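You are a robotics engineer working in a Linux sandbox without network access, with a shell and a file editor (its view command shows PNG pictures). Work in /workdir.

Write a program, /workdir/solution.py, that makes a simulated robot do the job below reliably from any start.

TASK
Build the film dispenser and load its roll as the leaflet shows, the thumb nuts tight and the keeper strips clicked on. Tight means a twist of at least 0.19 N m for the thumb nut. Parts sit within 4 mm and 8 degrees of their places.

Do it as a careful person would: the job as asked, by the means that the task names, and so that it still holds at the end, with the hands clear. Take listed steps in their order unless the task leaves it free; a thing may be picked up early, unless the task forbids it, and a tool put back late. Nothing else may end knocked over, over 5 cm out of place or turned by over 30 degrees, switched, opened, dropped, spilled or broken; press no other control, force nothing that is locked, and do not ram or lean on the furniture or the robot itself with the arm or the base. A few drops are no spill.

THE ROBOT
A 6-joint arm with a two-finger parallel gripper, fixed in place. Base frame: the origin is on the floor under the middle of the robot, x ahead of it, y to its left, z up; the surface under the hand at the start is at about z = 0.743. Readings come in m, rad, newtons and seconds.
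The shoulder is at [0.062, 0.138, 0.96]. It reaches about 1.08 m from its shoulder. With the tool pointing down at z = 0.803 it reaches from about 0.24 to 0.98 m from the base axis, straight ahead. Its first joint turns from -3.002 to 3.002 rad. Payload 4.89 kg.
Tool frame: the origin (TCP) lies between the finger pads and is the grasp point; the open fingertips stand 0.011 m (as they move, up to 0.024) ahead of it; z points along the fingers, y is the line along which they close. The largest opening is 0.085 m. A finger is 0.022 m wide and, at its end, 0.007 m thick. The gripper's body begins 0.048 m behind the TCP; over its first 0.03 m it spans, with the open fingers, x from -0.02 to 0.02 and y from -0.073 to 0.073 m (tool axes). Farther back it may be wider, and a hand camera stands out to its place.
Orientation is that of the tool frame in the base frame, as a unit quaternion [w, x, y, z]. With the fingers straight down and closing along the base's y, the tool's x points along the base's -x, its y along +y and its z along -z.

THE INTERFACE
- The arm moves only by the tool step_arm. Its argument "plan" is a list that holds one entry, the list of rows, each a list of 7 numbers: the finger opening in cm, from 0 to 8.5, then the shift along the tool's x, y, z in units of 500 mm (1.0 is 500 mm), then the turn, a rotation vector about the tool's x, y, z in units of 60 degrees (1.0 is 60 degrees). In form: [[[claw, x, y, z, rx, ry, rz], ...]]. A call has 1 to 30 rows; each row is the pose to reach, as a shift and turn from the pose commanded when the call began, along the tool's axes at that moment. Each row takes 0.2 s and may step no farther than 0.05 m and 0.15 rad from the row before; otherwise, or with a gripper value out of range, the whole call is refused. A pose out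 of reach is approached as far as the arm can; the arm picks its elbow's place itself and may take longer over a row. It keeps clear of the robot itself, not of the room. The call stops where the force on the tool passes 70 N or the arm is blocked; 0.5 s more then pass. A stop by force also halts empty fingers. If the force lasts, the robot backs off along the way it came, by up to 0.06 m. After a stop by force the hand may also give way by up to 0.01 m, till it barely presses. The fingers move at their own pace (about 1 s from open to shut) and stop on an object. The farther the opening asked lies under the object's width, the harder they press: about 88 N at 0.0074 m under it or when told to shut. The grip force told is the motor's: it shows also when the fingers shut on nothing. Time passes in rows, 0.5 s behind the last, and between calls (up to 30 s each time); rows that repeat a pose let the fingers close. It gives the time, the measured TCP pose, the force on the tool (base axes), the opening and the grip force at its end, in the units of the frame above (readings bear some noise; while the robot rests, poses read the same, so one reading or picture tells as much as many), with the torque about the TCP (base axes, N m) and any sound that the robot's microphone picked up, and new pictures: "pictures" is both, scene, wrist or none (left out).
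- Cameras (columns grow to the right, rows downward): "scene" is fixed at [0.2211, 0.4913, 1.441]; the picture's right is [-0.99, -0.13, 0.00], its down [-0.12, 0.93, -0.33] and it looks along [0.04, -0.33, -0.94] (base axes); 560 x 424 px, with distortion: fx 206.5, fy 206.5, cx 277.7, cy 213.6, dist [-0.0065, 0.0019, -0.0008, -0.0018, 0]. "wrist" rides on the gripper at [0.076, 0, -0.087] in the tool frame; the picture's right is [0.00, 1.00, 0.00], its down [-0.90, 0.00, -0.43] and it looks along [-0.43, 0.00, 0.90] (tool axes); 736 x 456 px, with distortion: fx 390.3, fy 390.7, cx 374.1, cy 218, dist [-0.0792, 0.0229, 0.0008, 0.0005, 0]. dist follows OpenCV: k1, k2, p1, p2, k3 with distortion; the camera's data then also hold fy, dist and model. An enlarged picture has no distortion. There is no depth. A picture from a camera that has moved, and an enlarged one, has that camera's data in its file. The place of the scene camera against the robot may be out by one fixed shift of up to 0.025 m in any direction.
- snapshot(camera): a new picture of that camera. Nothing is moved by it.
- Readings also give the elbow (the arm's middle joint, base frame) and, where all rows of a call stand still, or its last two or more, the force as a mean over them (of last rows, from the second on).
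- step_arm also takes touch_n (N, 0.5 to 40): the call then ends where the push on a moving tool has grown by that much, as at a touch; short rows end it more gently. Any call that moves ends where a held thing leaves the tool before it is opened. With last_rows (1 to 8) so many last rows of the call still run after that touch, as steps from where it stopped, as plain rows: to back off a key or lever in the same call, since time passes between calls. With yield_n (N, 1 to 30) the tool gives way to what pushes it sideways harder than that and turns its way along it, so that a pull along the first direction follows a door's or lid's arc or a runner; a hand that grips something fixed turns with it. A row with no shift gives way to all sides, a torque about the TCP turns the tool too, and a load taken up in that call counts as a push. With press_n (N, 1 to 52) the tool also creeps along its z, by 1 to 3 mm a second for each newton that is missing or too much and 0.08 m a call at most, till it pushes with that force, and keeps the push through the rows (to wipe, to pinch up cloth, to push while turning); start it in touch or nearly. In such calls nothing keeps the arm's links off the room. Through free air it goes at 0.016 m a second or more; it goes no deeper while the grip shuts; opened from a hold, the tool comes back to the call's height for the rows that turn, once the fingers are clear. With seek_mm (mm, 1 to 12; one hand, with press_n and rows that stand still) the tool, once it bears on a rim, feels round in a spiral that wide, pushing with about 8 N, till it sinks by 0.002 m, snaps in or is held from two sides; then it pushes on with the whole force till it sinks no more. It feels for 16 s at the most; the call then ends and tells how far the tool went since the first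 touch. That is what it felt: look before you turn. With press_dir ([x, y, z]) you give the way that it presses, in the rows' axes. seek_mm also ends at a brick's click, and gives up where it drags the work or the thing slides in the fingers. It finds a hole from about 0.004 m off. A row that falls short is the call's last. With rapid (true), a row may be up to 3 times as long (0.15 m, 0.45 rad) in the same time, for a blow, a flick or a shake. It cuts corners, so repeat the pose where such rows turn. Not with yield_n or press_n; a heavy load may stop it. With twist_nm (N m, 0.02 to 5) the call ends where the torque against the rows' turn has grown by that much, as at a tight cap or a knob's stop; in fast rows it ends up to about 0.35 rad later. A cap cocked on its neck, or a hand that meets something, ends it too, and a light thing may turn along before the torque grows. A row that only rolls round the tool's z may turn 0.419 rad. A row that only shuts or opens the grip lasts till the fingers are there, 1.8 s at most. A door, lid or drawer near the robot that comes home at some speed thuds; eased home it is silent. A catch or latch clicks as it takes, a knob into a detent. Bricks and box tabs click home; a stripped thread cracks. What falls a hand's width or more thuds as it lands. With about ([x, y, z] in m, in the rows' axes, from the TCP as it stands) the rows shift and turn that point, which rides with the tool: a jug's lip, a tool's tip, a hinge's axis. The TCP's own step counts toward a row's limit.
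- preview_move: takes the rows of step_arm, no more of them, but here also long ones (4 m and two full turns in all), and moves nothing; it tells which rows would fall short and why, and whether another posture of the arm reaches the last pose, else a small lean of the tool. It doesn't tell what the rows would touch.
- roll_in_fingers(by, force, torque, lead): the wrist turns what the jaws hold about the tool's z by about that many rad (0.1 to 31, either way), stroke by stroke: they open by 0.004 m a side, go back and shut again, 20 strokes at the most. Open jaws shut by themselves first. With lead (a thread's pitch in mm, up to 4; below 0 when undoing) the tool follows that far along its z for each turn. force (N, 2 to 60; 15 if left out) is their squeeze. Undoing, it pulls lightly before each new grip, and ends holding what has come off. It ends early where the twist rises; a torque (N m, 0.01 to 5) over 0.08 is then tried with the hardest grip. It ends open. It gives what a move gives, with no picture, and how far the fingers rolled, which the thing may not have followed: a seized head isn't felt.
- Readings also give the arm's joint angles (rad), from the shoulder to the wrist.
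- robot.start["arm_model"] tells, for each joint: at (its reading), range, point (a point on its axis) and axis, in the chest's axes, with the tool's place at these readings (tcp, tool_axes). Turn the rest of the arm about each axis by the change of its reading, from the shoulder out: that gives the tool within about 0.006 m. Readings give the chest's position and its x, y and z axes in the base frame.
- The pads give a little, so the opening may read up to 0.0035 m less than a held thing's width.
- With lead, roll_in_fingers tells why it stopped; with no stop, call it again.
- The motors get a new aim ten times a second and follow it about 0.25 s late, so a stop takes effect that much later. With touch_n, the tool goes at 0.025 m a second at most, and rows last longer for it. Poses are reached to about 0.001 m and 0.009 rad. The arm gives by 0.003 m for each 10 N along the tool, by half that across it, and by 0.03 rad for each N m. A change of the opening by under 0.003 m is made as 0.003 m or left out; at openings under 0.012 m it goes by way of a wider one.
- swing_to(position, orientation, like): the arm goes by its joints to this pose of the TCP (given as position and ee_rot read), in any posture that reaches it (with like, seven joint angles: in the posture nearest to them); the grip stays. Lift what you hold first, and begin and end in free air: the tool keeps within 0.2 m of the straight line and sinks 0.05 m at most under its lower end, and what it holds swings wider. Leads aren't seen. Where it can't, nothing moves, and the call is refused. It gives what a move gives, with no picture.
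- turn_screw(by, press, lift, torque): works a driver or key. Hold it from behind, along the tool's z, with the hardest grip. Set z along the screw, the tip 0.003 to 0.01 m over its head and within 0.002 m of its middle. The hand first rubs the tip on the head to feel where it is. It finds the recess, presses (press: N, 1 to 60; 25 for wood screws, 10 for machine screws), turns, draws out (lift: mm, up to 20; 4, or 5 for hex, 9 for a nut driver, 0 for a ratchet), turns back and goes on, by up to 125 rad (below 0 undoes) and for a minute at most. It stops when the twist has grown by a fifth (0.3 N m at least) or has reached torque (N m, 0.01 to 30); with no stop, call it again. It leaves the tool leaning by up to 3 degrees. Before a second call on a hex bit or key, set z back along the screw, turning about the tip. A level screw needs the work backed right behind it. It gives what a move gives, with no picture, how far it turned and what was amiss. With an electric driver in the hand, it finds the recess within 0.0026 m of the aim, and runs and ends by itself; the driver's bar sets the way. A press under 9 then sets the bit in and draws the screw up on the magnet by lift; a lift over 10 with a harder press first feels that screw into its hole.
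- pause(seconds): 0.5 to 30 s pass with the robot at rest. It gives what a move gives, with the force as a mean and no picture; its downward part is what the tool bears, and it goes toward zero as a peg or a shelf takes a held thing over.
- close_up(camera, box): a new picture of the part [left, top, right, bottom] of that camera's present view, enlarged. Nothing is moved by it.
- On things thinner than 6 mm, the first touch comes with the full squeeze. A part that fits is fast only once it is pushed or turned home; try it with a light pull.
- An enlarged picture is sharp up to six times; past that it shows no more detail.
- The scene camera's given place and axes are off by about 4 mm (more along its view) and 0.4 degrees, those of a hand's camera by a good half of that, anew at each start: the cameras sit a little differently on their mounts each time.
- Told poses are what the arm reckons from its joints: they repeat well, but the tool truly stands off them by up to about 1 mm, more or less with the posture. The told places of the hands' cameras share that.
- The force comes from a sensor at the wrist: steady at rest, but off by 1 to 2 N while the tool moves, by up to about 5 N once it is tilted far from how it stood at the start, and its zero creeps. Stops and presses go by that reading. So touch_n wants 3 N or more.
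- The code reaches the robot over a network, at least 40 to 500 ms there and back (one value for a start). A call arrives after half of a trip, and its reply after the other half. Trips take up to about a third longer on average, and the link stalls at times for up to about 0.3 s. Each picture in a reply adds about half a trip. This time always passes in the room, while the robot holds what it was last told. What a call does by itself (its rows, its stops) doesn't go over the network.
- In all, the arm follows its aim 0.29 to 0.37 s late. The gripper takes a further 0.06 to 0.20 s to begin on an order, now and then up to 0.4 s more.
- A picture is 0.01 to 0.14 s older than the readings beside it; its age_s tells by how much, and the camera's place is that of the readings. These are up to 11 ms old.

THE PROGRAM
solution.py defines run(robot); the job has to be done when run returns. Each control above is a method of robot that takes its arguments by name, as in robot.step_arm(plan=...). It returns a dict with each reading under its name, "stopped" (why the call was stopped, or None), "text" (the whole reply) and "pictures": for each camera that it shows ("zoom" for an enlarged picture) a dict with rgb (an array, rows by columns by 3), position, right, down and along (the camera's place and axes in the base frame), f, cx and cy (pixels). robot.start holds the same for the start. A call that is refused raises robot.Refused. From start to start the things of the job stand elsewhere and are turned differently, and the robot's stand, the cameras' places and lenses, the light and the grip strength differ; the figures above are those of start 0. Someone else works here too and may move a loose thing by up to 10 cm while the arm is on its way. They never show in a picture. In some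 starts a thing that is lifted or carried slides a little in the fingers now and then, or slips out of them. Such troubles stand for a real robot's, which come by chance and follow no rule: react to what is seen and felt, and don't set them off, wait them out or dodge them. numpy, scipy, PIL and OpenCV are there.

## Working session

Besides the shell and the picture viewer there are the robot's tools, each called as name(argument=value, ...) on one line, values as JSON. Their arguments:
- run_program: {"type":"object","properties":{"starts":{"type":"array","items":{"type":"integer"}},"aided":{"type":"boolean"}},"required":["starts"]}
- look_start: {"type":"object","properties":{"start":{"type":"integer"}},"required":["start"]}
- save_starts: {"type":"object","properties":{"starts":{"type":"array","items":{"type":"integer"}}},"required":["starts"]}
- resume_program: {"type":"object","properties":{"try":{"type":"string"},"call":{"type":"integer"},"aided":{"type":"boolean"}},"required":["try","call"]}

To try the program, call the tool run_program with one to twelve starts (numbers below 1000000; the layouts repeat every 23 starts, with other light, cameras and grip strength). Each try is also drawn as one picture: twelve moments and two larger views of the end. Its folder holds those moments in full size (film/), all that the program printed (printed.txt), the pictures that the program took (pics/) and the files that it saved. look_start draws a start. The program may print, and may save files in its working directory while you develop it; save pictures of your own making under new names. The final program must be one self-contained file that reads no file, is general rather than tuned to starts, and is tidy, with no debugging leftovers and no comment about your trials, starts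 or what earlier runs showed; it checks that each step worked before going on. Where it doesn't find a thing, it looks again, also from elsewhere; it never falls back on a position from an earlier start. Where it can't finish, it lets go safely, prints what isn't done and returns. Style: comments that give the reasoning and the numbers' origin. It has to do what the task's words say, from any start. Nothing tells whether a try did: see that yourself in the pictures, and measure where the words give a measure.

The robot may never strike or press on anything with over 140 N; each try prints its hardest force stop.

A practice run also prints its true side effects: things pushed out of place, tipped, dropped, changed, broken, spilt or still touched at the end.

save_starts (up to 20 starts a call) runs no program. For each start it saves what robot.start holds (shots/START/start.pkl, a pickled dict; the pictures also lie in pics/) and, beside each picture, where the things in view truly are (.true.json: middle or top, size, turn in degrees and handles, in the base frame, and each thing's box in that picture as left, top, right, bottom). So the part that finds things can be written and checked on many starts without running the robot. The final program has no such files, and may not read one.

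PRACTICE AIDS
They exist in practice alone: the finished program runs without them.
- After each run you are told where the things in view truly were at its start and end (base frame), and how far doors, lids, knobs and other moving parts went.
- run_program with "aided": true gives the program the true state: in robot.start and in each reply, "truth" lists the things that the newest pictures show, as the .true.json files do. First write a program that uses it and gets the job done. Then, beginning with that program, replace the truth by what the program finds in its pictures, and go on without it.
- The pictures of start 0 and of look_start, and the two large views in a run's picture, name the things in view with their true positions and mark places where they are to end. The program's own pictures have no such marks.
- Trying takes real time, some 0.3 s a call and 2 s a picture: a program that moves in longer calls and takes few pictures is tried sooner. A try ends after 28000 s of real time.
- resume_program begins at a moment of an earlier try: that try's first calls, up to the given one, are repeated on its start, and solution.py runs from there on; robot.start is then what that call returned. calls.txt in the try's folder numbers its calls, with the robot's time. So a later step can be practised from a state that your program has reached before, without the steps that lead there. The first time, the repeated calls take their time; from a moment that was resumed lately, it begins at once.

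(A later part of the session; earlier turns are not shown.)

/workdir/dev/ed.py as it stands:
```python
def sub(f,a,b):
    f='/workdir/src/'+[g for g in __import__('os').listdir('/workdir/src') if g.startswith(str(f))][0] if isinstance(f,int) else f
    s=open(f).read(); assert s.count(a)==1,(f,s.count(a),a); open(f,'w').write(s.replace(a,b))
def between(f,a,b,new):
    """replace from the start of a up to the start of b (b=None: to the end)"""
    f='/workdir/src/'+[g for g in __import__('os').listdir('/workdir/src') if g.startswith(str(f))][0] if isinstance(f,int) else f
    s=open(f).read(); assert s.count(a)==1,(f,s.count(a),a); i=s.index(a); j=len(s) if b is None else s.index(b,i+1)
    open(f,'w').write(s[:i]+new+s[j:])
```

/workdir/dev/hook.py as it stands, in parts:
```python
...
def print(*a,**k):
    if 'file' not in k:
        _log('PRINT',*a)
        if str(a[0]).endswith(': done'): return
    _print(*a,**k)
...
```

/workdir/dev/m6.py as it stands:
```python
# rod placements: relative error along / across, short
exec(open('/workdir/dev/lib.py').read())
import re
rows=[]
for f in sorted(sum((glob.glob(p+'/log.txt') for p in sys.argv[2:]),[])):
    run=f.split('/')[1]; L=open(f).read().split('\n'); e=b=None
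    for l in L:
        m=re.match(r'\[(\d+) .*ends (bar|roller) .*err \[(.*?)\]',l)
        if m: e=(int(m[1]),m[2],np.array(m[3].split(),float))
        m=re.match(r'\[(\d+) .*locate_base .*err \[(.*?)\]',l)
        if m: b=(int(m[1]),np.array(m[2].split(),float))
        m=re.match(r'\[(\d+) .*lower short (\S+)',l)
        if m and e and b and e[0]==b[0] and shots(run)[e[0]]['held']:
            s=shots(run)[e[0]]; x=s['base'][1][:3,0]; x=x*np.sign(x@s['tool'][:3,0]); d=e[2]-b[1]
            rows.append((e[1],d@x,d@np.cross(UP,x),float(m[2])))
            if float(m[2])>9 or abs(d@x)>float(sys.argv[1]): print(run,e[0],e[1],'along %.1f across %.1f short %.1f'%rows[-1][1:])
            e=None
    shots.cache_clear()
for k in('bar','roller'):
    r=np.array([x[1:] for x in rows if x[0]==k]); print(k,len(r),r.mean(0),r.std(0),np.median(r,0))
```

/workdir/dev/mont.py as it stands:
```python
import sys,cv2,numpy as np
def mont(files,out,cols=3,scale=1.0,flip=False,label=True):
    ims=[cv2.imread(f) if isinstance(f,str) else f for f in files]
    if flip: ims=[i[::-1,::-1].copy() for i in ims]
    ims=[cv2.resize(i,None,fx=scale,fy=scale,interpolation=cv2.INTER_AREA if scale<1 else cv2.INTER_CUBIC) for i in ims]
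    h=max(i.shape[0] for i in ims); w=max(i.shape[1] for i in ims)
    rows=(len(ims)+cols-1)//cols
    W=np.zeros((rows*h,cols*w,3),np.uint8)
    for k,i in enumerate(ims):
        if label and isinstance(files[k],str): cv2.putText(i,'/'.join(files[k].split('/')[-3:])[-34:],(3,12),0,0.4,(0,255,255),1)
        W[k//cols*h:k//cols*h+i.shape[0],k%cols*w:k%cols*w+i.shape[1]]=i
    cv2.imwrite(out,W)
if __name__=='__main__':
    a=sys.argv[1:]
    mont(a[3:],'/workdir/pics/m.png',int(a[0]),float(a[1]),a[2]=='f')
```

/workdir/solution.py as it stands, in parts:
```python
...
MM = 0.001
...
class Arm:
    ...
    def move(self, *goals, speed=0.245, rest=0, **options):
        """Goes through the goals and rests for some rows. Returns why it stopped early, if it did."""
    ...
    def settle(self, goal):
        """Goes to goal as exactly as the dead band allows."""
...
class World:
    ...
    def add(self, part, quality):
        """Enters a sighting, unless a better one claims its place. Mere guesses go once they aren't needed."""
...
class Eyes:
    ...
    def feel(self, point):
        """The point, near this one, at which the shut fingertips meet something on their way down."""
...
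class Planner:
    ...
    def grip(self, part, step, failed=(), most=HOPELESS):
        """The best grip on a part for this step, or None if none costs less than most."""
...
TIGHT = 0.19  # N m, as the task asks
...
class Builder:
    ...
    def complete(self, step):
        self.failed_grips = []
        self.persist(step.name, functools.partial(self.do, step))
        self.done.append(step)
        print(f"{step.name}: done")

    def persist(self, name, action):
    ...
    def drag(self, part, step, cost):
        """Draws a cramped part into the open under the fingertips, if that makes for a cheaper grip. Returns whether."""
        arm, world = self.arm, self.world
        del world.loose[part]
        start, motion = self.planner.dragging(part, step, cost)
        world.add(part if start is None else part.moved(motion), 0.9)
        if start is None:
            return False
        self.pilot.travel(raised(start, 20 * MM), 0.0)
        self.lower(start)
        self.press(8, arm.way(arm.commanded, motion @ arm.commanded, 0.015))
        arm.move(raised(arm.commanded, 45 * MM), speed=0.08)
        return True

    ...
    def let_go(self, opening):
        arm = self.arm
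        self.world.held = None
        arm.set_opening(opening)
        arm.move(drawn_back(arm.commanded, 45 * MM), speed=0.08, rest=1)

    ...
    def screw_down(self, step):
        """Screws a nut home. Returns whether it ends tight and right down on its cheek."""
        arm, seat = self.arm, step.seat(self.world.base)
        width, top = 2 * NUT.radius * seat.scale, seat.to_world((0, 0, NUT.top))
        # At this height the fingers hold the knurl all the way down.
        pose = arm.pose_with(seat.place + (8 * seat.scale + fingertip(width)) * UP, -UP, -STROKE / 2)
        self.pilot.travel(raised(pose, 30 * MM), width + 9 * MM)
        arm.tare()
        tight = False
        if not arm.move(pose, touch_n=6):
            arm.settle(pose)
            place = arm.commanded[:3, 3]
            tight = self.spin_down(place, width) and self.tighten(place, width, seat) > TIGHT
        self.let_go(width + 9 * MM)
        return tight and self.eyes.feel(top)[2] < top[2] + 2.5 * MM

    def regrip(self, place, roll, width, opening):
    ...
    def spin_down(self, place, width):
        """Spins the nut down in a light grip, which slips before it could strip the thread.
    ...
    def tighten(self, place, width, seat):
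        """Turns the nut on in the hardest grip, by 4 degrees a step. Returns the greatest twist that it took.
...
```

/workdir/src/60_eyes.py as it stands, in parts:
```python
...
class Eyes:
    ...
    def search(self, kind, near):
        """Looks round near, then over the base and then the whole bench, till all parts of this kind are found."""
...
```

run_program(starts=[400,401,402,403,404,405,406,407,408,409], aided=true)

```text
start 400: the program ran to its end; ended at 1434 s after 735 calls; force stops 0; side effects: none; picture: runs/060_start400/film.png
truly, at the start (base frame, m): dispenser base middle [0.666, 0.344, 0.753], turned 123.0 degrees; side cheek middle [0.552, 0.547, 0.76], turned 141.0 degrees; side cheek middle [0.396, 0.687, 0.76], turned -47.0 degrees; cradle roller middle [0.807, 0.105, 0.759], turned -50.0 degrees; guide bar middle [0.612, 0.125, 0.744], turned -54.0 degrees; cradle roller middle [0.852, 0.143, 0.759], turned -50.0 degrees; guide bar middle [0.798, -0.067, 0.744], turned -155.0 degrees; narrow film roll middle [1.006, 0.307, 0.759], turned -174.0 degrees; dish post middle [0.302, 0.509, 0.756], turned 38.0 degrees; cup dish middle [0.345, 0.444, 0.749], turned 162.0 degrees; thumb nut middle [0.264, 0.677, 0.747], turned -25.0 degrees; thumb nut middle [0.436, 0.484, 0.747], turned -89.0 degrees; thumb nut middle [0.296, 0.572, 0.747], turned -66.0 degrees; keeper strip middle [0.483, 0.313, 0.744], turned 38.0 degrees; keeper strip middle [0.615, 0.152, 0.744], turned 35.0 degrees; roller rest middle [0.823, 0.119, 0.745], turned -50.0 degrees
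truly, at the end (base frame, m): dispenser base middle [0.664, 0.344, 0.753], turned 123.0 degrees; side cheek middle [0.57, 0.42, 0.77], turned 123.0 degrees; side cheek middle [0.695, 0.227, 0.77], turned -57.0 degrees; cradle roller middle [0.615, 0.312, 0.773], turned -57.0 degrees; guide bar middle [0.675, 0.351, 0.779], turned 123.0 degrees; cradle roller middle [0.65, 0.334, 0.773], turned -57.0 degrees; guide bar middle [0.59, 0.296, 0.779], turned 123.0 degrees; narrow film roll middle [0.633, 0.322, 0.799], turned 123.0 degrees; dish post middle [0.723, 0.382, 0.767], turned 11.0 degrees; cup dish middle [0.723, 0.382, 0.791], turned 136.0 degrees; thumb nut middle [0.676, 0.197, 0.762], turned 110.0 degrees; thumb nut middle [0.73, 0.233, 0.762], turned 59.0 degrees; thumb nut middle [0.59, 0.45, 0.762], turned 88.0 degrees; thumb nut middle [0.535, 0.414, 0.762], turned 99.0 degrees; keeper strip middle [0.585, 0.397, 0.794], turned 123.0 degrees; keeper strip middle [0.681, 0.25, 0.794], turned 123.0 degrees
The dispenser is built and loaded.
calls 735 clock 1433.8 wall 1416 cpu 118

start 401: the program ran to its end; ended at 1403 s after 672 calls; force stops 0; side effects: none; picture: runs/060_start401/film.png
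truly, at the start (base frame, m): dispenser base middle [0.731, 0.51, 0.761], turned 134.0 degrees; side cheek middle [0.579, 0.736, 0.769], turned 138.0 degrees; side cheek middle [0.515, 0.89, 0.769], turned -48.0 degrees; cradle roller middle [0.897, 0.246, 0.766], turned -44.0 degrees; guide bar middle [0.826, 0.173, 0.76], turned -44.0 degrees; cradle roller middle [0.938, 0.288, 0.766], turned -44.0 degrees; guide bar middle [0.8, 0.117, 0.751], turned 138.0 degrees; narrow film roll middle [1.05, 0.28, 0.776], turned 144.0 degrees; dish post middle [0.579, 0.638, 0.764], turned -70.0 degrees; cup dish middle [0.408, 0.573, 0.757], turned 164.0 degrees; thumb nut middle [0.352, 0.761, 0.753], turned 148.0 degrees; thumb nut middle [0.364, 0.684, 0.753], turned 29.0 degrees; thumb nut middle [0.276, 0.667, 0.753], turned -27.0 degrees; thumb nut middle [0.457, 0.436, 0.753], turned 1.0 degrees; keeper strip middle [0.518, 0.457, 0.751], turned 43.0 degrees; keeper strip middle [0.595, 0.332, 0.751], turned 164.0 degrees
truly, at the end (base frame, m): dispenser base middle [0.73, 0.51, 0.761], turned 134.0 degrees; side cheek middle [0.789, 0.387, 0.78], turned -46.0 degrees; side cheek middle [0.611, 0.574, 0.78], turned 133.0 degrees; cradle roller middle [0.683, 0.464, 0.784], turned -46.0 degrees; guide bar middle [0.742, 0.52, 0.79], turned -47.0 degrees; cradle roller middle [0.717, 0.496, 0.783], turned -47.0 degrees; guide bar middle [0.659, 0.441, 0.79], turned 133.0 degrees; narrow film roll middle [0.699, 0.481, 0.812], turned -46.0 degrees; dish post middle [0.788, 0.564, 0.776], turned -177.0 degrees; cup dish middle [0.788, 0.563, 0.803], turned 177.0 degrees; thumb nut middle [0.774, 0.35, 0.771], turned -23.0 degrees; thumb nut middle [0.573, 0.561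, 0.771], turned -110.0 degrees; thumb nut middle [0.827, 0.4, 0.771], turned 163.0 degrees; thumb nut middle [0.626, 0.611, 0.771], turned -108.0 degrees; keeper strip middle [0.631, 0.552, 0.807], turned 134.0 degrees; keeper strip middle [0.768, 0.409, 0.807], turned 134.0 degrees
The dispenser is built and loaded.
calls 672 clock 1403.3 wall 1350 cpu 121

start 402: the program ran to its end; ended at 1519 s after 726 calls; force stops 0; side effects: none; picture: runs/060_start402/film.png
truly, at the start (base frame, m): dispenser base middle [0.698, 0.249, 0.752], turned -39.0 degrees; side cheek middle [0.636, 0.495, 0.759], turned -49.0 degrees; side cheek middle [0.399, 0.666, 0.759], turned 110.0 degrees; cradle roller middle [0.855, -0.001, 0.758], turned -56.0 degrees; guide bar middle [0.775, -0.056, 0.753], turned -56.0 degrees; cradle roller middle [0.901, 0.03, 0.758], turned -56.0 degrees; guide bar middle [0.813, -0.03, 0.753], turned -56.0 degrees; narrow film roll middle [0.988, 0.13, 0.762], turned -112.0 degrees; dish post middle [0.533, 0.59, 0.755], turned -91.0 degrees; cup dish middle [0.34, 0.362, 0.748], turned -7.0 degrees; thumb nut middle [0.499, 0.43, 0.746], turned -103.0 degrees; thumb nut middle [0.455, 0.403, 0.746], turned 129.0 degrees; thumb nut middle [0.544, 0.383, 0.746], turned -143.0 degrees; thumb nut middle [0.312, 0.526, 0.746], turned 110.0 degrees; keeper strip middle [0.454, 0.245, 0.743], turned 41.0 degrees; keeper strip middle [0.552, 0.12, 0.743], turned -121.0 degrees
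truly, at the end (base frame, m): dispenser base middle [0.699, 0.248, 0.752], turned -39.0 degrees; side cheek middle [0.635, 0.348, 0.769], turned 141.0 degrees; side cheek middle [0.81, 0.204, 0.769], turned -39.0 degrees; cradle roller middle [0.735, 0.292, 0.772], turned -40.0 degrees; guide bar middle [0.691, 0.238, 0.778], turned -40.0 degrees; cradle roller middle [0.71, 0.26, 0.772], turned -40.0 degrees; guide bar middle [0.754, 0.315, 0.778], turned -39.0 degrees; narrow film roll middle [0.722, 0.276, 0.797], turned 140.0 degrees; dish post middle [0.656, 0.195, 0.765], turned -129.0 degrees; cup dish middle [0.656, 0.195, 0.789], turned -31.0 degrees; thumb nut middle [0.604, 0.332, 0.761], turned -142.0 degrees; thumb nut middle [0.644, 0.381, 0.761], turned 93.0 degrees; thumb nut middle [0.841, 0.221, 0.761], turned 171.0 degrees; thumb nut middle [0.8, 0.171, 0.761], turned 34.0 degrees; keeper strip middle [0.789, 0.221, 0.792], turned 141.0 degrees; keeper strip middle [0.655, 0.331, 0.792], turned -39.0 degrees
The dispenser is built and loaded.
calls 726 clock 1519.1 wall 1523 cpu 116

start 403: the program ran to its end; ended at 1542 s after 883 calls; force stops 0; side effects: none; picture: runs/060_start403/film.png
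truly, at the start (base frame, m): dispenser base middle [0.683, 0.222, 0.756], turned -49.0 degrees; side cheek middle [0.556, 0.463, 0.762], turned -56.0 degrees; side cheek middle [0.462, 0.56, 0.762], turned -66.0 degrees; cradle roller middle [0.888, 0.029, 0.761], turned -50.0 degrees; guide bar middle [0.715, -0.011, 0.747], turned 136.0 degrees; cradle roller middle [0.932, 0.066, 0.761], turned -50.0 degrees; guide bar middle [0.848, -0.005, 0.756], turned -50.0 degrees; narrow film roll middle [0.972, 0.224, 0.762], turned 28.0 degrees; dish post middle [0.398, 0.676, 0.759], turned 137.0 degrees; cup dish middle [0.257, 0.513, 0.752], turned 113.0 degrees; thumb nut middle [0.354, 0.314, 0.749], turned -160.0 degrees; thumb nut middle [0.425, 0.44, 0.749], turned 156.0 degrees; thumb nut middle [0.468, 0.321, 0.749], turned -49.0 degrees; thumb nut middle [0.313, 0.343, 0.749], turned 20.0 degrees; keeper strip middle [0.472, 0.21, 0.747], turned -129.0 degrees; keeper strip middle [0.626, 0.039, 0.747], turned 14.0 degrees
truly, at the end (base frame, m): dispenser base middle [0.678, 0.221, 0.756], turned -50.0 degrees; side cheek middle [0.634, 0.33, 0.772], turned 130.0 degrees; side cheek middle [0.779, 0.159, 0.772], turned -50.0 degrees; cradle roller middle [0.722, 0.257, 0.775], turned -50.0 degrees; guide bar middle [0.744, 0.276, 0.781], turned 130.0 degrees; cradle roller middle [0.691, 0.231, 0.775], turned -50.0 degrees; guide bar middle [0.668, 0.213, 0.781], turned -49.0 degrees; narrow film roll middle [0.706, 0.245, 0.8], turned -50.0 degrees; dish post middle [0.627, 0.177, 0.769], turned -161.0 degrees; cup dish middle [0.627, 0.177, 0.792], turned 65.0 degrees; thumb nut middle [0.649, 0.361, 0.764], turned -47.0 degrees; thumb nut middle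 [0.763, 0.128, 0.764], turned -106.0 degrees; thumb nut middle [0.811, 0.169, 0.764], turned 43.0 degrees; thumb nut middle [0.6, 0.32, 0.764], turned 118.0 degrees; keeper strip middle [0.651, 0.31, 0.795], turned -50.0 degrees; keeper strip middle [0.762, 0.179, 0.795], turned 130.0 degrees
post: the post slipped out of the fingers
The dispenser is built and loaded.
calls 883 clock 1542.0 wall 1704 cpu 121

start 404: the program ran to its end; ended at 1497 s after 886 calls; force stops 0; side effects: none; picture: runs/060_start404/film.png
truly, at the start (base frame, m): dispenser base middle [0.61, -0.298, 0.761], turned -128.0 degrees; side cheek middle [0.786, -0.145, 0.768], turned -129.0 degrees; side cheek middle [0.96, -0.101, 0.768], turned 156.0 degrees; cradle roller middle [0.543, -0.74, 0.762], turned 129.0 degrees; guide bar middle [0.384, -0.501, 0.763], turned -139.0 degrees; cradle roller middle [0.282, -0.41, 0.757], turned -120.0 degrees; guide bar middle [0.416, -0.538, 0.763], turned -139.0 degrees; narrow film roll middle [0.657, -0.492, 0.767], turned -123.0 degrees; dish post middle [0.89, 0.021, 0.764], turned 67.0 degrees; cup dish middle [0.7, -0.035, 0.757], turned 5.0 degrees; thumb nut middle [0.765, 0.058, 0.755], turned 52.0 degrees; thumb nut middle [0.961, 0.047, 0.755], turned -33.0 degrees; thumb nut middle [0.885, -0.035, 0.755], turned -89.0 degrees; thumb nut middle [0.832, 0.08, 0.755], turned -173.0 degrees; keeper strip middle [0.566, -0.096, 0.752], turned -43.0 degrees; keeper strip middle [0.456, -0.248, 0.752], turned -39.0 degrees
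truly, at the end (base frame, m): dispenser base middle [0.609, -0.297, 0.761], turned -128.0 degrees; side cheek middle [0.707, -0.232, 0.778], turned 52.0 degrees; side cheek middle [0.568, -0.407, 0.778], turned -128.0 degrees; cradle roller middle [0.622, -0.308, 0.781], turned -129.0 degrees; guide bar middle [0.598, -0.29, 0.786], turned -129.0 degrees; guide bar middle [0.676, -0.351, 0.786], turned -128.0 degrees; narrow film roll middle [0.637, -0.321, 0.805], turned -129.0 degrees; dish post middle [0.555, -0.255, 0.774], turned 44.0 degrees; cup dish middle [0.555, -0.255, 0.798], turned -18.0 degrees; thumb nut middle [0.535, -0.4, 0.769], turned -58.0 degrees; thumb nut middle [0.585, -0.439, 0.769], turned -132.0 degrees; thumb nut middle [0.741, -0.24, 0.769], turned -140.0 degrees; thumb nut middle [0.691, -0.201, 0.769], turned 112.0 degrees; keeper strip middle [0.691, -0.253, 0.801], turned -128.0 degrees; keeper strip middle [0.585, -0.387, 0.801], turned 51.0 degrees; leaflet middle [0.869, -0.503, 0.883], turned -132.0 degrees
The dispenser is built and loaded.
calls 886 clock 1497.3 wall 1586 cpu 140

start 405: the program ran to its end; ended at 1268 s after 701 calls; force stops 0; side effects: none; picture: runs/060_start405/film.png
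truly, at the start (base frame, m): dispenser base middle [0.668, 0.34, 0.747], turned -40.0 degrees; side cheek middle [0.504, 0.474, 0.754], turned 142.0 degrees; side cheek middle [0.428, 0.719, 0.754], turned 21.0 degrees; cradle roller middle [0.981, 0.042, 0.751], turned 130.0 degrees; guide bar middle [0.786, 0.178, 0.738], turned 44.0 degrees; cradle roller middle [0.967, 0.163, 0.754], turned -36.0 degrees; guide bar middle [0.815, 0.008, 0.738], turned 156.0 degrees; narrow film roll middle [1.072, 0.274, 0.757], turned -152.0 degrees; dish post middle [0.303, 0.461, 0.75], turned 115.0 degrees; cup dish middle [0.396, 0.386, 0.743], turned -138.0 degrees; thumb nut middle [0.567, 0.564, 0.74], turned -88.0 degrees; thumb nut middle [0.367, 0.598, 0.74], turned 117.0 degrees; thumb nut middle [0.436, 0.568, 0.74], turned 14.0 degrees; thumb nut middle [0.313, 0.526, 0.74], turned 102.0 degrees; keeper strip middle [0.505, 0.25, 0.738], turned 44.0 degrees; keeper strip middle [0.639, 0.135, 0.738], turned 52.0 degrees
truly, at the end (base frame, m): dispenser base middle [0.669, 0.34, 0.747], turned -40.0 degrees; side cheek middle [0.602, 0.449, 0.765], turned 139.0 degrees; side cheek middle [0.786, 0.293, 0.765], turned -41.0 degrees; cradle roller middle [0.681, 0.354, 0.768], turned 140.0 degrees; guide bar middle [0.661, 0.329, 0.774], turned 139.0 degrees; guide bar middle [0.73, 0.41, 0.774], turned 140.0 degrees; narrow film roll middle [0.692, 0.372, 0.795], turned 140.0 degrees; dish post middle [0.621, 0.285, 0.761], turned 90.0 degrees; cup dish middle [0.621, 0.285, 0.786], turned -149.0 degrees; thumb nut middle [0.775, 0.256, 0.756], turned -173.0 degrees; thumb nut middle [0.819, 0.308, 0.756], turned 42.0 degrees; thumb nut middle [0.613,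 0.484, 0.756], turned -48.0 degrees; thumb nut middle [0.569, 0.432, 0.756], turned 21.0 degrees; keeper strip middle [0.765, 0.311, 0.79], turned 139.0 degrees; keeper strip middle [0.624, 0.43, 0.79], turned 139.0 degrees; leaflet middle [0.821, 0.628, 0.866], turned -36.0 degrees
The dispenser is built and loaded.
calls 701 clock 1267.6 wall 1302 cpu 112

start 406: the program ran to its end; ended at 1420 s after 756 calls; force stops 0; side effects: none; picture: runs/060_start406/film.png
truly, at the start (base frame, m): dispenser base middle [0.574, 0.412, 0.755], turned -44.0 degrees; side cheek middle [0.453, 0.63, 0.762], turned 126.0 degrees; side cheek middle [0.331, 0.759, 0.762], turned 167.0 degrees; cradle roller middle [0.793, 0.218, 0.762], turned -47.0 degrees; guide bar middle [0.636, 0.157, 0.746], turned -41.0 degrees; cradle roller middle [0.834, 0.257, 0.762], turned -47.0 degrees; guide bar middle [0.765, 0.132, 0.756], turned 121.0 degrees; narrow film roll middle [1.004, 0.268, 0.762], turned 100.0 degrees; dish post middle [0.233, 0.549, 0.758], turned 2.0 degrees; cup dish middle [0.231, 0.651, 0.751], turned -54.0 degrees; thumb nut middle [0.643, 0.566, 0.748], turned 10.0 degrees; thumb nut middle [0.325, 0.567, 0.748], turned -50.0 degrees; thumb nut middle [0.434, 0.728, 0.748], turned 67.0 degrees; thumb nut middle [0.275, 0.464, 0.748], turned -3.0 degrees; keeper strip middle [0.455, 0.297, 0.746], turned -107.0 degrees; keeper strip middle [0.597, 0.143, 0.746], turned 44.0 degrees
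truly, at the end (base frame, m): dispenser base middle [0.573, 0.413, 0.755], turned -44.0 degrees; side cheek middle [0.514, 0.525, 0.773], turned 136.0 degrees; side cheek middle [0.688, 0.357, 0.773], turned -44.0 degrees; guide bar middle [0.637, 0.479, 0.782], turned 136.0 degrees; cradle roller middle [0.586, 0.425, 0.776], turned -44.0 degrees; guide bar middle [0.565, 0.402, 0.782], turned 136.0 degrees; narrow film roll middle [0.601, 0.441, 0.803], turned 136.0 degrees; dish post middle [0.523, 0.36, 0.769], turned -27.0 degrees; cup dish middle [0.522, 0.36, 0.794], turned -83.0 degrees; thumb nut middle [0.526, 0.559, 0.764], turned 100.0 degrees; thumb nut middle [0.722, 0.371, 0.764], turned -38.0 degrees; thumb nut middle [0.674, 0.322, 0.764], turned 179.0 degrees; thumb nut middle [0.479, 0.51, 0.764], turned 72.0 degrees; keeper strip middle [0.534, 0.505, 0.798], turned -44.0 degrees; keeper strip middle [0.667, 0.377, 0.798], turned 136.0 degrees; leaflet middle [0.725, 0.721, 0.878], turned -41.0 degrees
rear right nut: the nut slipped out of the fingers
front bar: the bar slipped out of the fingers
The dispenser is built and loaded.
calls 756 clock 1419.9 wall 1443 cpu 128

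start 407: the program ran to its end; ended at 1546 s after 941 calls; force stops 0; side effects: none; picture: runs/060_start407/film.png
truly, at the start (base frame, m): dispenser base middle [0.699, 0.414, 0.749], turned -42.0 degrees; side cheek middle [0.578, 0.642, 0.756], turned 148.0 degrees; side cheek middle [0.446, 0.743, 0.756], turned -157.0 degrees; cradle roller middle [0.941, 0.163, 0.756], turned -53.0 degrees; guide bar middle [0.848, 0.082, 0.751], turned -65.0 degrees; cradle roller middle [0.99, 0.199, 0.756], turned -53.0 degrees; guide bar middle [0.895, 0.128, 0.75], turned -53.0 degrees; narrow film roll middle [1.095, 0.183, 0.765], turned -55.0 degrees; dish post middle [0.444, 0.587, 0.752], turned -179.0 degrees; cup dish middle [0.482, 0.501, 0.745], turned 87.0 degrees; thumb nut middle [0.726, 0.638, 0.742], turned -142.0 degrees; thumb nut middle [0.675, 0.776, 0.742], turned -100.0 degrees; thumb nut middle [0.288, 0.603, 0.742], turned 8.0 degrees; thumb nut middle [0.358, 0.598, 0.742], turned -7.0 degrees; keeper strip middle [0.518, 0.358, 0.74], turned 46.0 degrees; keeper strip middle [0.678, 0.233, 0.74], turned 55.0 degrees
truly, at the end (base frame, m): dispenser base middle [0.702, 0.415, 0.749], turned -42.0 degrees; side cheek middle [0.641, 0.52, 0.766], turned 138.0 degrees; side cheek middle [0.814, 0.367, 0.766], turned -43.0 degrees; cradle roller middle [0.742, 0.459, 0.769], turned -42.0 degrees; guide bar middle [0.694, 0.406, 0.775], turned 138.0 degrees; cradle roller middle [0.714, 0.428, 0.769], turned -42.0 degrees; guide bar middle [0.762, 0.481, 0.775], turned -42.0 degrees; narrow film roll middle [0.728, 0.443, 0.795], turned -42.0 degrees; dish post middle [0.655, 0.363, 0.762], turned 154.0 degrees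; cup dish middle [0.655, 0.363, 0.786], turned 60.0 degrees; thumb nut middle [0.802, 0.332, 0.758], turned 12.0 degrees; thumb nut middle [0.845, 0.381, 0.758], turned 102.0 degrees; thumb nut middle [0.652, 0.554, 0.758], turned 180.0 degrees; thumb nut middle [0.608, 0.505, 0.758], turned 178.0 degrees; keeper strip middle [0.794, 0.385, 0.79], turned 137.0 degrees; keeper strip middle [0.661, 0.503, 0.79], turned 139.0 degrees
left cheek: the cheek has been moved
The dispenser is built and loaded.
calls 941 clock 1546.4 wall 1753 cpu 124

start 408: the program ran to its end; ended at 1282 s after 729 calls; force stops 0; side effects: none; picture: runs/060_start408/film.png
truly, at the start (base frame, m): dispenser base middle [0.648, 0.358, 0.757], turned -38.0 degrees; side cheek middle [0.519, 0.567, 0.765], turned -31.0 degrees; side cheek middle [0.417, 0.665, 0.765], turned 48.0 degrees; cradle roller middle [0.885, 0.151, 0.763], turned -39.0 degrees; guide bar middle [0.763, 0.059, 0.748], turned -58.0 degrees; cradle roller middle [0.92, 0.194, 0.763], turned -39.0 degrees; guide bar middle [0.853, 0.11, 0.757], turned -39.0 degrees; narrow film roll middle [0.991, 0.373, 0.764], turned 141.0 degrees; dish post middle [0.296, 0.542, 0.761], turned -59.0 degrees; cup dish middle [0.384, 0.444, 0.753], turned -41.0 degrees; thumb nut middle [0.659, 0.552, 0.75], turned -150.0 degrees; thumb nut middle [0.353, 0.586, 0.75], turned 47.0 degrees; thumb nut middle [0.259, 0.675, 0.75], turned 57.0 degrees; thumb nut middle [0.541, 0.693, 0.75], turned -100.0 degrees; keeper strip middle [0.47, 0.315, 0.748], turned 50.0 degrees; keeper strip middle [0.462, 0.268, 0.748], turned 47.0 degrees
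truly, at the end (base frame, m): dispenser base middle [0.647, 0.358, 0.757], turned -39.0 degrees; side cheek middle [0.577, 0.466, 0.776], turned 141.0 degrees; side cheek middle [0.768, 0.312, 0.776], turned -39.0 degrees; cradle roller middle [0.686, 0.406, 0.779], turned -39.0 degrees; guide bar middle [0.639, 0.346, 0.785], turned 141.0 degrees; cradle roller middle [0.659, 0.372, 0.779], turned -39.0 degrees; guide bar middle [0.706, 0.431, 0.785], turned -39.0 degrees; narrow film roll middle [0.672, 0.389, 0.806], turned 141.0 degrees; dish post middle [0.601, 0.299, 0.772], turned -98.0 degrees; cup dish middle [0.601, 0.299, 0.797], turned -64.0 degrees; thumb nut middle [0.802, 0.33, 0.767], turned -108.0 degrees; thumb nut middle [0.759, 0.276, 0.767], turned 54.0 degrees; thumb nut middle [0.543, 0.448, 0.767], turned 64.0 degrees; thumb nut middle [0.586, 0.502, 0.767], turned -74.0 degrees; keeper strip middle [0.746, 0.33, 0.801], turned 141.0 degrees; keeper strip middle [0.599, 0.448, 0.801], turned 141.0 degrees
rear right nut: the nut has been moved
The dispenser is built and loaded.
calls 729 clock 1282.0 wall 1281 cpu 114

start 409: the program ran to its end; ended at 1551 s after 847 calls; force stops 0; side effects: none; picture: runs/060_start409/film.png
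truly, at the start (base frame, m): dispenser base middle [0.717, 0.339, 0.759], turned -42.0 degrees; side cheek middle [0.579, 0.585, 0.766], turned -124.0 degrees; side cheek middle [0.501, 0.737, 0.766], turned -166.0 degrees; cradle roller middle [0.916, 0.113, 0.765], turned -40.0 degrees; guide bar middle [0.702, 0.131, 0.75], turned -40.0 degrees; cradle roller middle [0.95, 0.154, 0.765], turned -40.0 degrees; guide bar middle [0.978, 0.304, 0.75], turned -41.0 degrees; narrow film roll middle [0.991, 0.203, 0.775], turned -40.0 degrees; dish post middle [0.321, 0.508, 0.762], turned -71.0 degrees; cup dish middle [0.377, 0.439, 0.755], turned 110.0 degrees; thumb nut middle [0.299, 0.467, 0.753], turned -46.0 degrees; thumb nut middle [0.541, 0.436, 0.753], turned 52.0 degrees; thumb nut middle [0.376, 0.584, 0.753], turned -49.0 degrees; thumb nut middle [0.252, 0.635, 0.753], turned 142.0 degrees; keeper strip middle [0.546, 0.265, 0.75], turned 53.0 degrees; keeper strip middle [0.703, 0.076, 0.75], turned -127.0 degrees
truly, at the end (base frame, m): dispenser base middle [0.716, 0.34, 0.759], turned -44.0 degrees; side cheek middle [0.824, 0.288, 0.776], turned -44.0 degrees; side cheek middle [0.66, 0.446, 0.776], turned 136.0 degrees; cradle roller middle [0.728, 0.352, 0.779], turned -44.0 degrees; guide bar middle [0.778, 0.402, 0.785], turned -44.0 degrees; cradle roller middle [0.756, 0.382, 0.779], turned -44.0 degrees; guide bar middle [0.708, 0.331, 0.785], turned -44.0 degrees; narrow film roll middle [0.741, 0.367, 0.804], turned -44.0 degrees; dish post middle [0.667, 0.29, 0.772], turned -100.0 degrees; cup dish middle [0.667, 0.29, 0.796], turned 81.0 degrees; thumb nut middle [0.855, 0.302, 0.768], turned 174.0 degrees; thumb nut middle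 [0.671, 0.478, 0.768], turned -48.0 degrees; thumb nut middle [0.811, 0.255, 0.768], turned 151.0 degrees; thumb nut middle [0.627, 0.432, 0.768], turned 5.0 degrees; keeper strip middle [0.804, 0.307, 0.799], turned 136.0 degrees; keeper strip middle [0.679, 0.427, 0.799], turned -44.0 degrees
right cheek: the cheek has been moved
rear roller: the roller slipped out of the fingers
The dispenser is built and loaded.
calls 847 clock 1550.5 wall 1646 cpu 132
```

```bash
cd /workdir; cat > dev/m11.py <<'P'
# per nut: steps, best 4-mean, peak
import re,glob,sys,numpy as np
for f in sorted(sum([glob.glob(g+'/log.txt') for g in sys.argv[1:]],[])):
    seq=[];out=[]
    for l in re.sub(r'np\.\w+64\(([\d.]+)\)',r'\1',open(f).read()).splitlines():
        m=re.search(r"step_arm \{'press_n': ([\d.]+)\} .*Mz (\S+) w (\S+) (\S+)",l)
        if m: last=m
        if 'fit base_turn' in l: seq.append(float(last[2]))
        if ' feel ' in l and seq:
            out.append('n%d g%.0f m%.0f p%.0f f%s'%(len(seq),float(last[4]),100*np.convolve(seq,np.ones(4)/4).max(),100*max(seq),l.split()[-1])); seq=[]
    print(f.split('/')[1],' | '.join(out), 'CRACK' if 'crack' in open(f).read() else '')
P
python3 dev/m11.py 'runs/060*'; python3 dev/m6.py 1.5 'runs/060*' | cut -c1-200; grep -h -o "heard[^']*" runs/060*/log.txt | cut -c1-80 | sed 's/[0-9.]\+//g' | sort | uniq -c
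```

```text
060_start400 n10 g73 m47 p71 f0.6 | n13 g61 m45 p59 f0.6 | n16 g65 m55 p80 f0.5 | n15 g67 m48 p70 f0.7 
060_start401 n7 g80 m44 p66 f1.0 | n6 g70 m46 p75 f1.0 | n6 g80 m48 p68 f0.3 | n5 g64 m47 p53 f0.1 
060_start402 n13 g60 m52 p65 f1.2 | n14 g65 m46 p60 f1.1 | n10 g64 m49 p66 f0.4 | n15 g53 m48 p69 f0.4 
060_start403 n36 g47 m40 p45 f0.9 | n36 g47 m38 p47 f1.0 | n22 g40 m43 p49 f0.8 | n20 g47 m42 p48 f0.8 
060_start404 n11 g38 m44 p55 f0.9 | n36 g36 m43 p51 f1.2 | n14 g37 m43 p48 f0.6 | n36 g38 m38 p54 f0.6 
060_start405 n9 g63 m43 p73 f0.6 | n15 g73 m45 p73 f0.5 | n11 g66 m54 p62 f0.4 | n12 g73 m49 p78 f0.5 
060_start406 n12 g49 m46 p56 f0.5 | n11 g50 m45 p54 f0.6 | n16 g56 m47 p57 f0.3 | n9 g56 m46 p50 f0.3 
060_start407 n36 g33 m31 p39 f0.9 | n36 g32 m33 p41 f1.1 | n36 g34 m33 p44 f0.5 | n36 g33 m32 p43 f0.7 
060_start408 n9 g41 m46 p68 f1.1 | n11 g41 m48 p63 f1.1 | n13 g39 m45 p55 f0.9 | n9 g41 m50 p63 f0.6 
060_start409 n8 g36 m30 p34 f0.5 | n10 g34 m44 p56 f0.6 | n21 g36 m49 p72 f0.5 | n36 g36 m44 p49 f0.6 
060_start401 471 bar along 1.7 across 0.6 short 1.9
060_start403 653 bar along 0.7 across -0.9 short 12.3
060_start406 530 bar along 1.8 across 0.0 short 2.6
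060_start409 608 bar along 0.4 across -0.6 short 13.1
bar 20 [0.801 0.165 2.98 ] [0.517 0.534 3.27 ] [0.823 0.159 1.95 ]
roller 20 [0.433 0.012 1.875] [0.404 0.525 0.598] [ 0.427 -0.001  1.7  ]
     20 heard: snap
```

View /workdir/runs/060_start409/film.png

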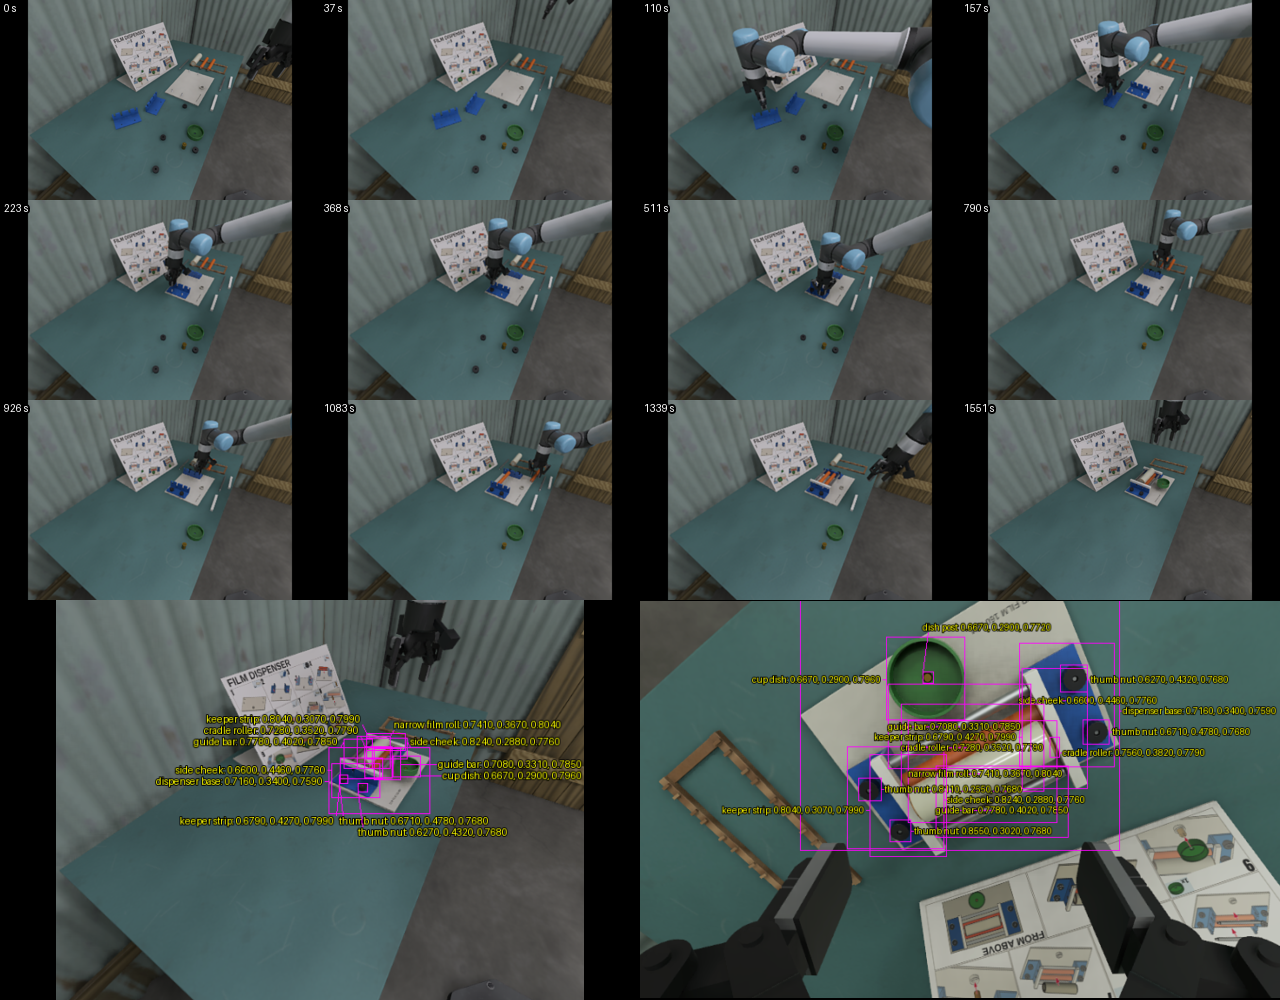

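```bash
cd /workdir; ls pics | head -40; ls runs | head -5; ls runs/001*/pics | head -30
```

```text
all0.png
all1.png
m.png
m1.png
003_start0
004_start0
005_start0
006_start0
007_start0ls: cannot access 'runs/001*/pics': No such file or directory
```

```bash
cd /workdir; ls -la runs/003_start0/pics runs/004_start0/pics | head -50; ls | head -30
```

```text
runs/003_start0/pics:
total 804
drwxr-xr-x 2 agent agent   4096 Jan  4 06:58 .
drwxr-xr-x 3 agent agent   4096 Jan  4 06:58 ..
-rw-r--r-- 1 agent agent    276 Jan  1  1970 000_scene.json
-rw-r--r-- 1 agent agent 348896 Jan  1  1970 000_scene.png
-rw-r--r-- 1 agent agent    272 Jan  1  1970 000_wrist.json
-rw-r--r-- 1 agent agent 450873 Jan  1  1970 000_wrist.png

runs/004_start0/pics:
total 3392
drwxr-xr-x 2 agent agent   4096 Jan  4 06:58 .
drwxr-xr-x 4 agent agent   4096 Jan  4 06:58 ..
-rw-r--r-- 1 agent agent    276 Jan  1  1970 000_scene.json
-rw-r--r-- 1 agent agent 334274 Jan  1  1970 000_scene.png
-rw-r--r-- 1 agent agent    272 Jan  1  1970 000_wrist.json
-rw-r--r-- 1 agent agent 464305 Jan  1  1970 000_wrist.png
-rw-r--r-- 1 agent agent    197 Jan  1  1970 001_zoom.json
-rw-r--r-- 1 agent agent 342652 Jan  1  1970 001_zoom.png
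-rw-r--r-- 1 agent agent    200 Jan  1  1970 002_zoom.json
-rw-r--r-- 1 agent agent 350833 Jan  1  1970 002_zoom.png
-rw-r--r-- 1 agent agent    199 Jan  1  1970 003_zoom.json
-rw-r--r-- 1 agent agent 336445 Jan  1  1970 003_zoom.png
-rw-r--r-- 1 agent agent    200 Jan  1  1970 004_zoom.json
-rw-r--r-- 1 agent agent 335300 Jan  1  1970 004_zoom.png
-rw-r--r-- 1 agent agent    199 Jan  1  1970 005_zoom.json
-rw-r--r-- 1 agent agent 336541 Jan  1  1970 005_zoom.png
-rw-r--r-- 1 agent agent    200 Jan  1  1970 006_zoom.json
-rw-r--r-- 1 agent agent 309746 Jan  1  1970 006_zoom.png
-rw-r--r-- 1 agent agent    196 Jan  1  1970 007_zoom.json
-rw-r--r-- 1 agent agent 301639 Jan  1  1970 007_zoom.png
-rw-r--r-- 1 agent agent    197 Jan  1  1970 008_zoom.json
-rw-r--r-- 1 agent agent 293103 Jan  1  1970 008_zoom.png
__pycache__
dev
dump.py
log.txt
pics
runs
shots
solution.py
src
start0
```

```bash
cd /workdir; python3 dev/mont.py 3 0.8 f $(ls runs/004_start0/pics/*zoom.png | head -9)
```

```text
(no output)
```

View /workdir/pics/m.png

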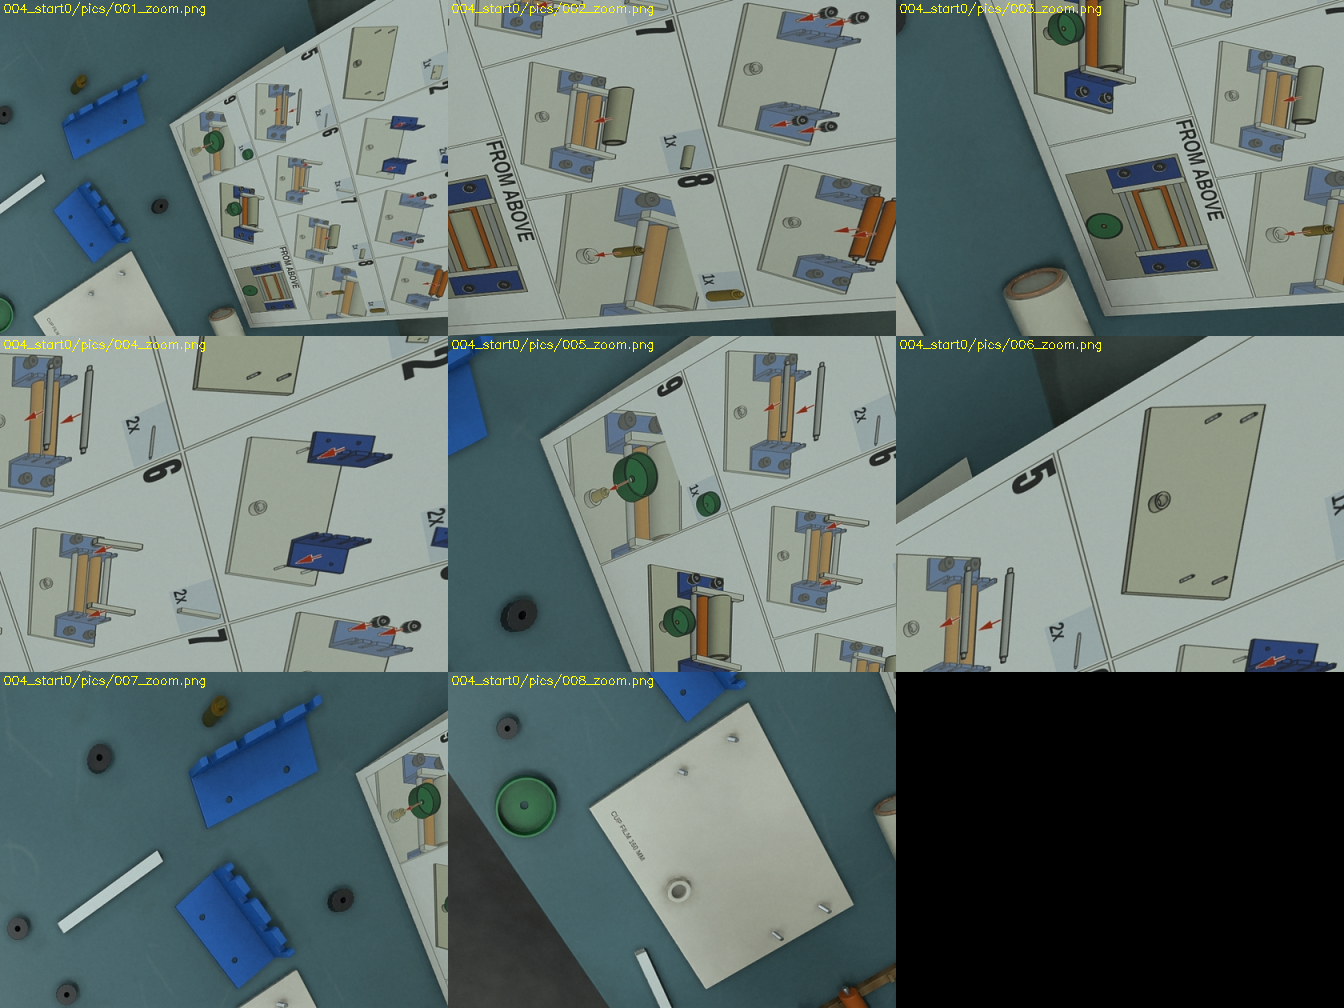

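```bash
cd /workdir; cat > dev/final.sh <<'P'
cd /workdir; cat src/*.py > solution.py; python3 -m py_compile solution.py
awk 'length>120{print FILENAME": "FNR": "length}' src/*.py
python3 - <<'Q'
import ast,re,collections,builtins
s=open('/workdir/solution.py').read(); t=ast.parse(s)
words=collections.Counter(re.findall(r'[A-Za-z_]\w*',s))
defined=set()
for n in ast.walk(t):
    if isinstance(n,(ast.FunctionDef,ast.ClassDef)):
        defined.add(n.name)
        if words[n.name]<2: print('unused',n.name)
    if isinstance(n,ast.FunctionDef):
        st={x.id for x in ast.walk(n) if isinstance(x,ast.Name) and isinstance(x.ctx,ast.Store)}|{a.arg for a in n.args.args}
        ld={x.id for x in ast.walk(n) if isinstance(x,ast.Name) and isinstance(x.ctx,ast.Load)}
        for v in st-ld-{'_','self'}: print('unused local',n.name,v)
    if isinstance(n,ast.Name) and isinstance(n.ctx,ast.Store):
        defined.add(n.id)
        if words[n.id]<2: print('unused name',n.id)
    if isinstance(n,ast.arg): defined.add(n.arg)
    if isinstance(n,ast.alias):
        defined.add(n.asname or n.name)
        if words[n.asname or n.name]<2: print('unused import',n.name)
print('undefined',{n.id for n in ast.walk(t) if isinstance(n,ast.Name)}-defined-set(dir(builtins)))
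print(len(s.splitlines()),'lines;',re.findall(r'truth|\bopen\(|pickle|imwrite|imread|TODO|[Ss]tart \d+',s))
Q
P
sh dev/final.sh; cat src/00_head.py; sed -n 1,32p src/30_parts.py
```

```text
src/80_builder.py: 101: 121
unused run
undefined {'setback'}
2338 lines; []
"""Builds the film dispenser as its leaflet shows and loads the roll.

The order is: two cheeks, four thumb nuts, two rollers, two bars, two keeper strips, the film roll,
the post and the dish. Each part is found by its colour in the wrist camera's pictures and measured
by fitting a model's edges to them. It is then held over its seat, where part and seat are measured
in one picture, and lowered till it touches. A step counts once a picture shows the part in its
seat; a nut must also have been felt to be tight, and a keeper heard to click. A step that goes
wrong is begun anew with a fresh look.
"""

import collections
import contextlib
import copy
import functools
import itertools
from types import SimpleNamespace

import cv2
import numpy as np
from numpy.linalg import inv as inverse
from scipy.optimize import least_squares
from scipy.spatial import cKDTree
from scipy.spatial.transform import Rotation


# --------------------------------------------------------------------------
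# The kit. Its parts keep their proportions, so the figures below, measured in
# close-ups, are millimetres for a base 300 mm long; the program measures the
# base and scales them. Each part's origin is in the middle of its underside,
# z up, but a rod (roller, bar, roll) has it in its centre. Long parts lie along x.
# --------------------------------------------------------------------------

# The plate stands on feet; y points to the rear, where the cheeks go.
BASE = SimpleNamespace(half_length=149.85, half_width=103.9, underside=4.1, top=9.8, stud_x=126.6,
                       stud_row=36.7, stud_radius=2.85, stud_top=30.0, socket_y=-68.45,
                       socket_radius=13.95, socket_bore=8.8, socket_top=21.7)
# The wall stands on the foot's edge at -y. Each slot has a place along x and a floor.
CHEEK = SimpleNamespace(half_length=61.7, half_width=29.93, foot=4.2, wall=7.42, top=42.8, hole_x=31.75,
                        hole_y=14.05, hole_radius=3.43, roller_slot=19.65, roller_floor=20.2,
                        bar_slot=49.6, bar_floor=25.8, half_slot=4.3, chamfer=2.2)
NUT = SimpleNamespace(radius=11.8, top=16.7, collar_radius=7.5, collar=5.4, bore=3.2)
ROLLER = SimpleNamespace(radius=11.1, half_body=81.1, chamfer=1.1, pin_radius=3.8, half_length=90.6)
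BAR = SimpleNamespace(radius=6.05, half_body=81.1, chamfer=1.3, pin_radius=3.8, half_length=90.6)
# The film roll's "pins" are the ends of its card core.
ROLL = SimpleNamespace(radius=21.0, half_body=73.7, chamfer=0.5, pin_radius=17.85, half_length=75.95)
# A keeper has a pocket underneath that takes the top of a cheek's wall.
KEEPER = SimpleNamespace(half_length=65.05, half_width=6.55, top=11.9, pocket=3.7)
POST = SimpleNamespace(radius=8.4, shoulder=29.6, pin_radius=4.75, top=35.5)
DISH = SimpleNamespace(radius=35.55, inner=32.75, top=22.1, floor=5.4, hole=5.2)
RODS = {"roller": ROLLER, "bar": BAR, "roll": ROLL}

ROUND = ("nut", "post", "dish")
GREY_KINDS = ("nut", "bar", "keeper", "roll")


def stud_places():
    """The studs' feet on the base: rear left, rear right, front left, front right."""
```

```bash
cd /workdir; python3 - <<'P'
exec(open('dev/ed.py').read())
sub(80,'"""Draws a cramped part into the open under the fingertips, if that makes for a cheaper grip. Returns whether."""','"""Drags a cramped part into the open if that makes for a cheaper grip. Returns whether it did."""')
sub(80,'''        tight = False
        if not arm.move(pose, touch_n=6):
            arm.settle(pose)
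            place = arm.commanded[:3, 3]
            tight = self.spin_down(place, width) and self.tighten(place, width, seat) > TIGHT
        self.let_go(width + 9 * MM)
        return tight and self.eyes.feel(top)[2] < top[2] + 2.5 * MM
''','''        twist = 0.0
        if not arm.move(pose, touch_n=6):
            arm.settle(pose)
            place = arm.commanded[:3, 3]
            if self.spin_down(place, width):
                twist = self.tighten(place, width, seat)
                print(f"{step.name}: tightened to {twist:.2f} N m")
        self.let_go(width + 9 * MM)
        return twist > TIGHT and self.eyes.feel(top)[2] < top[2] + 2.5 * MM
''')
sub(80,'''        self.done.append(step)
        print(f"{step.name}: done")
''','''        self.done.append(step)
''')
P
sh dev/final.sh; cp solution.py dev/final_a.py
```

```text
unused run
undefined {'setback'}
2339 lines; []
```

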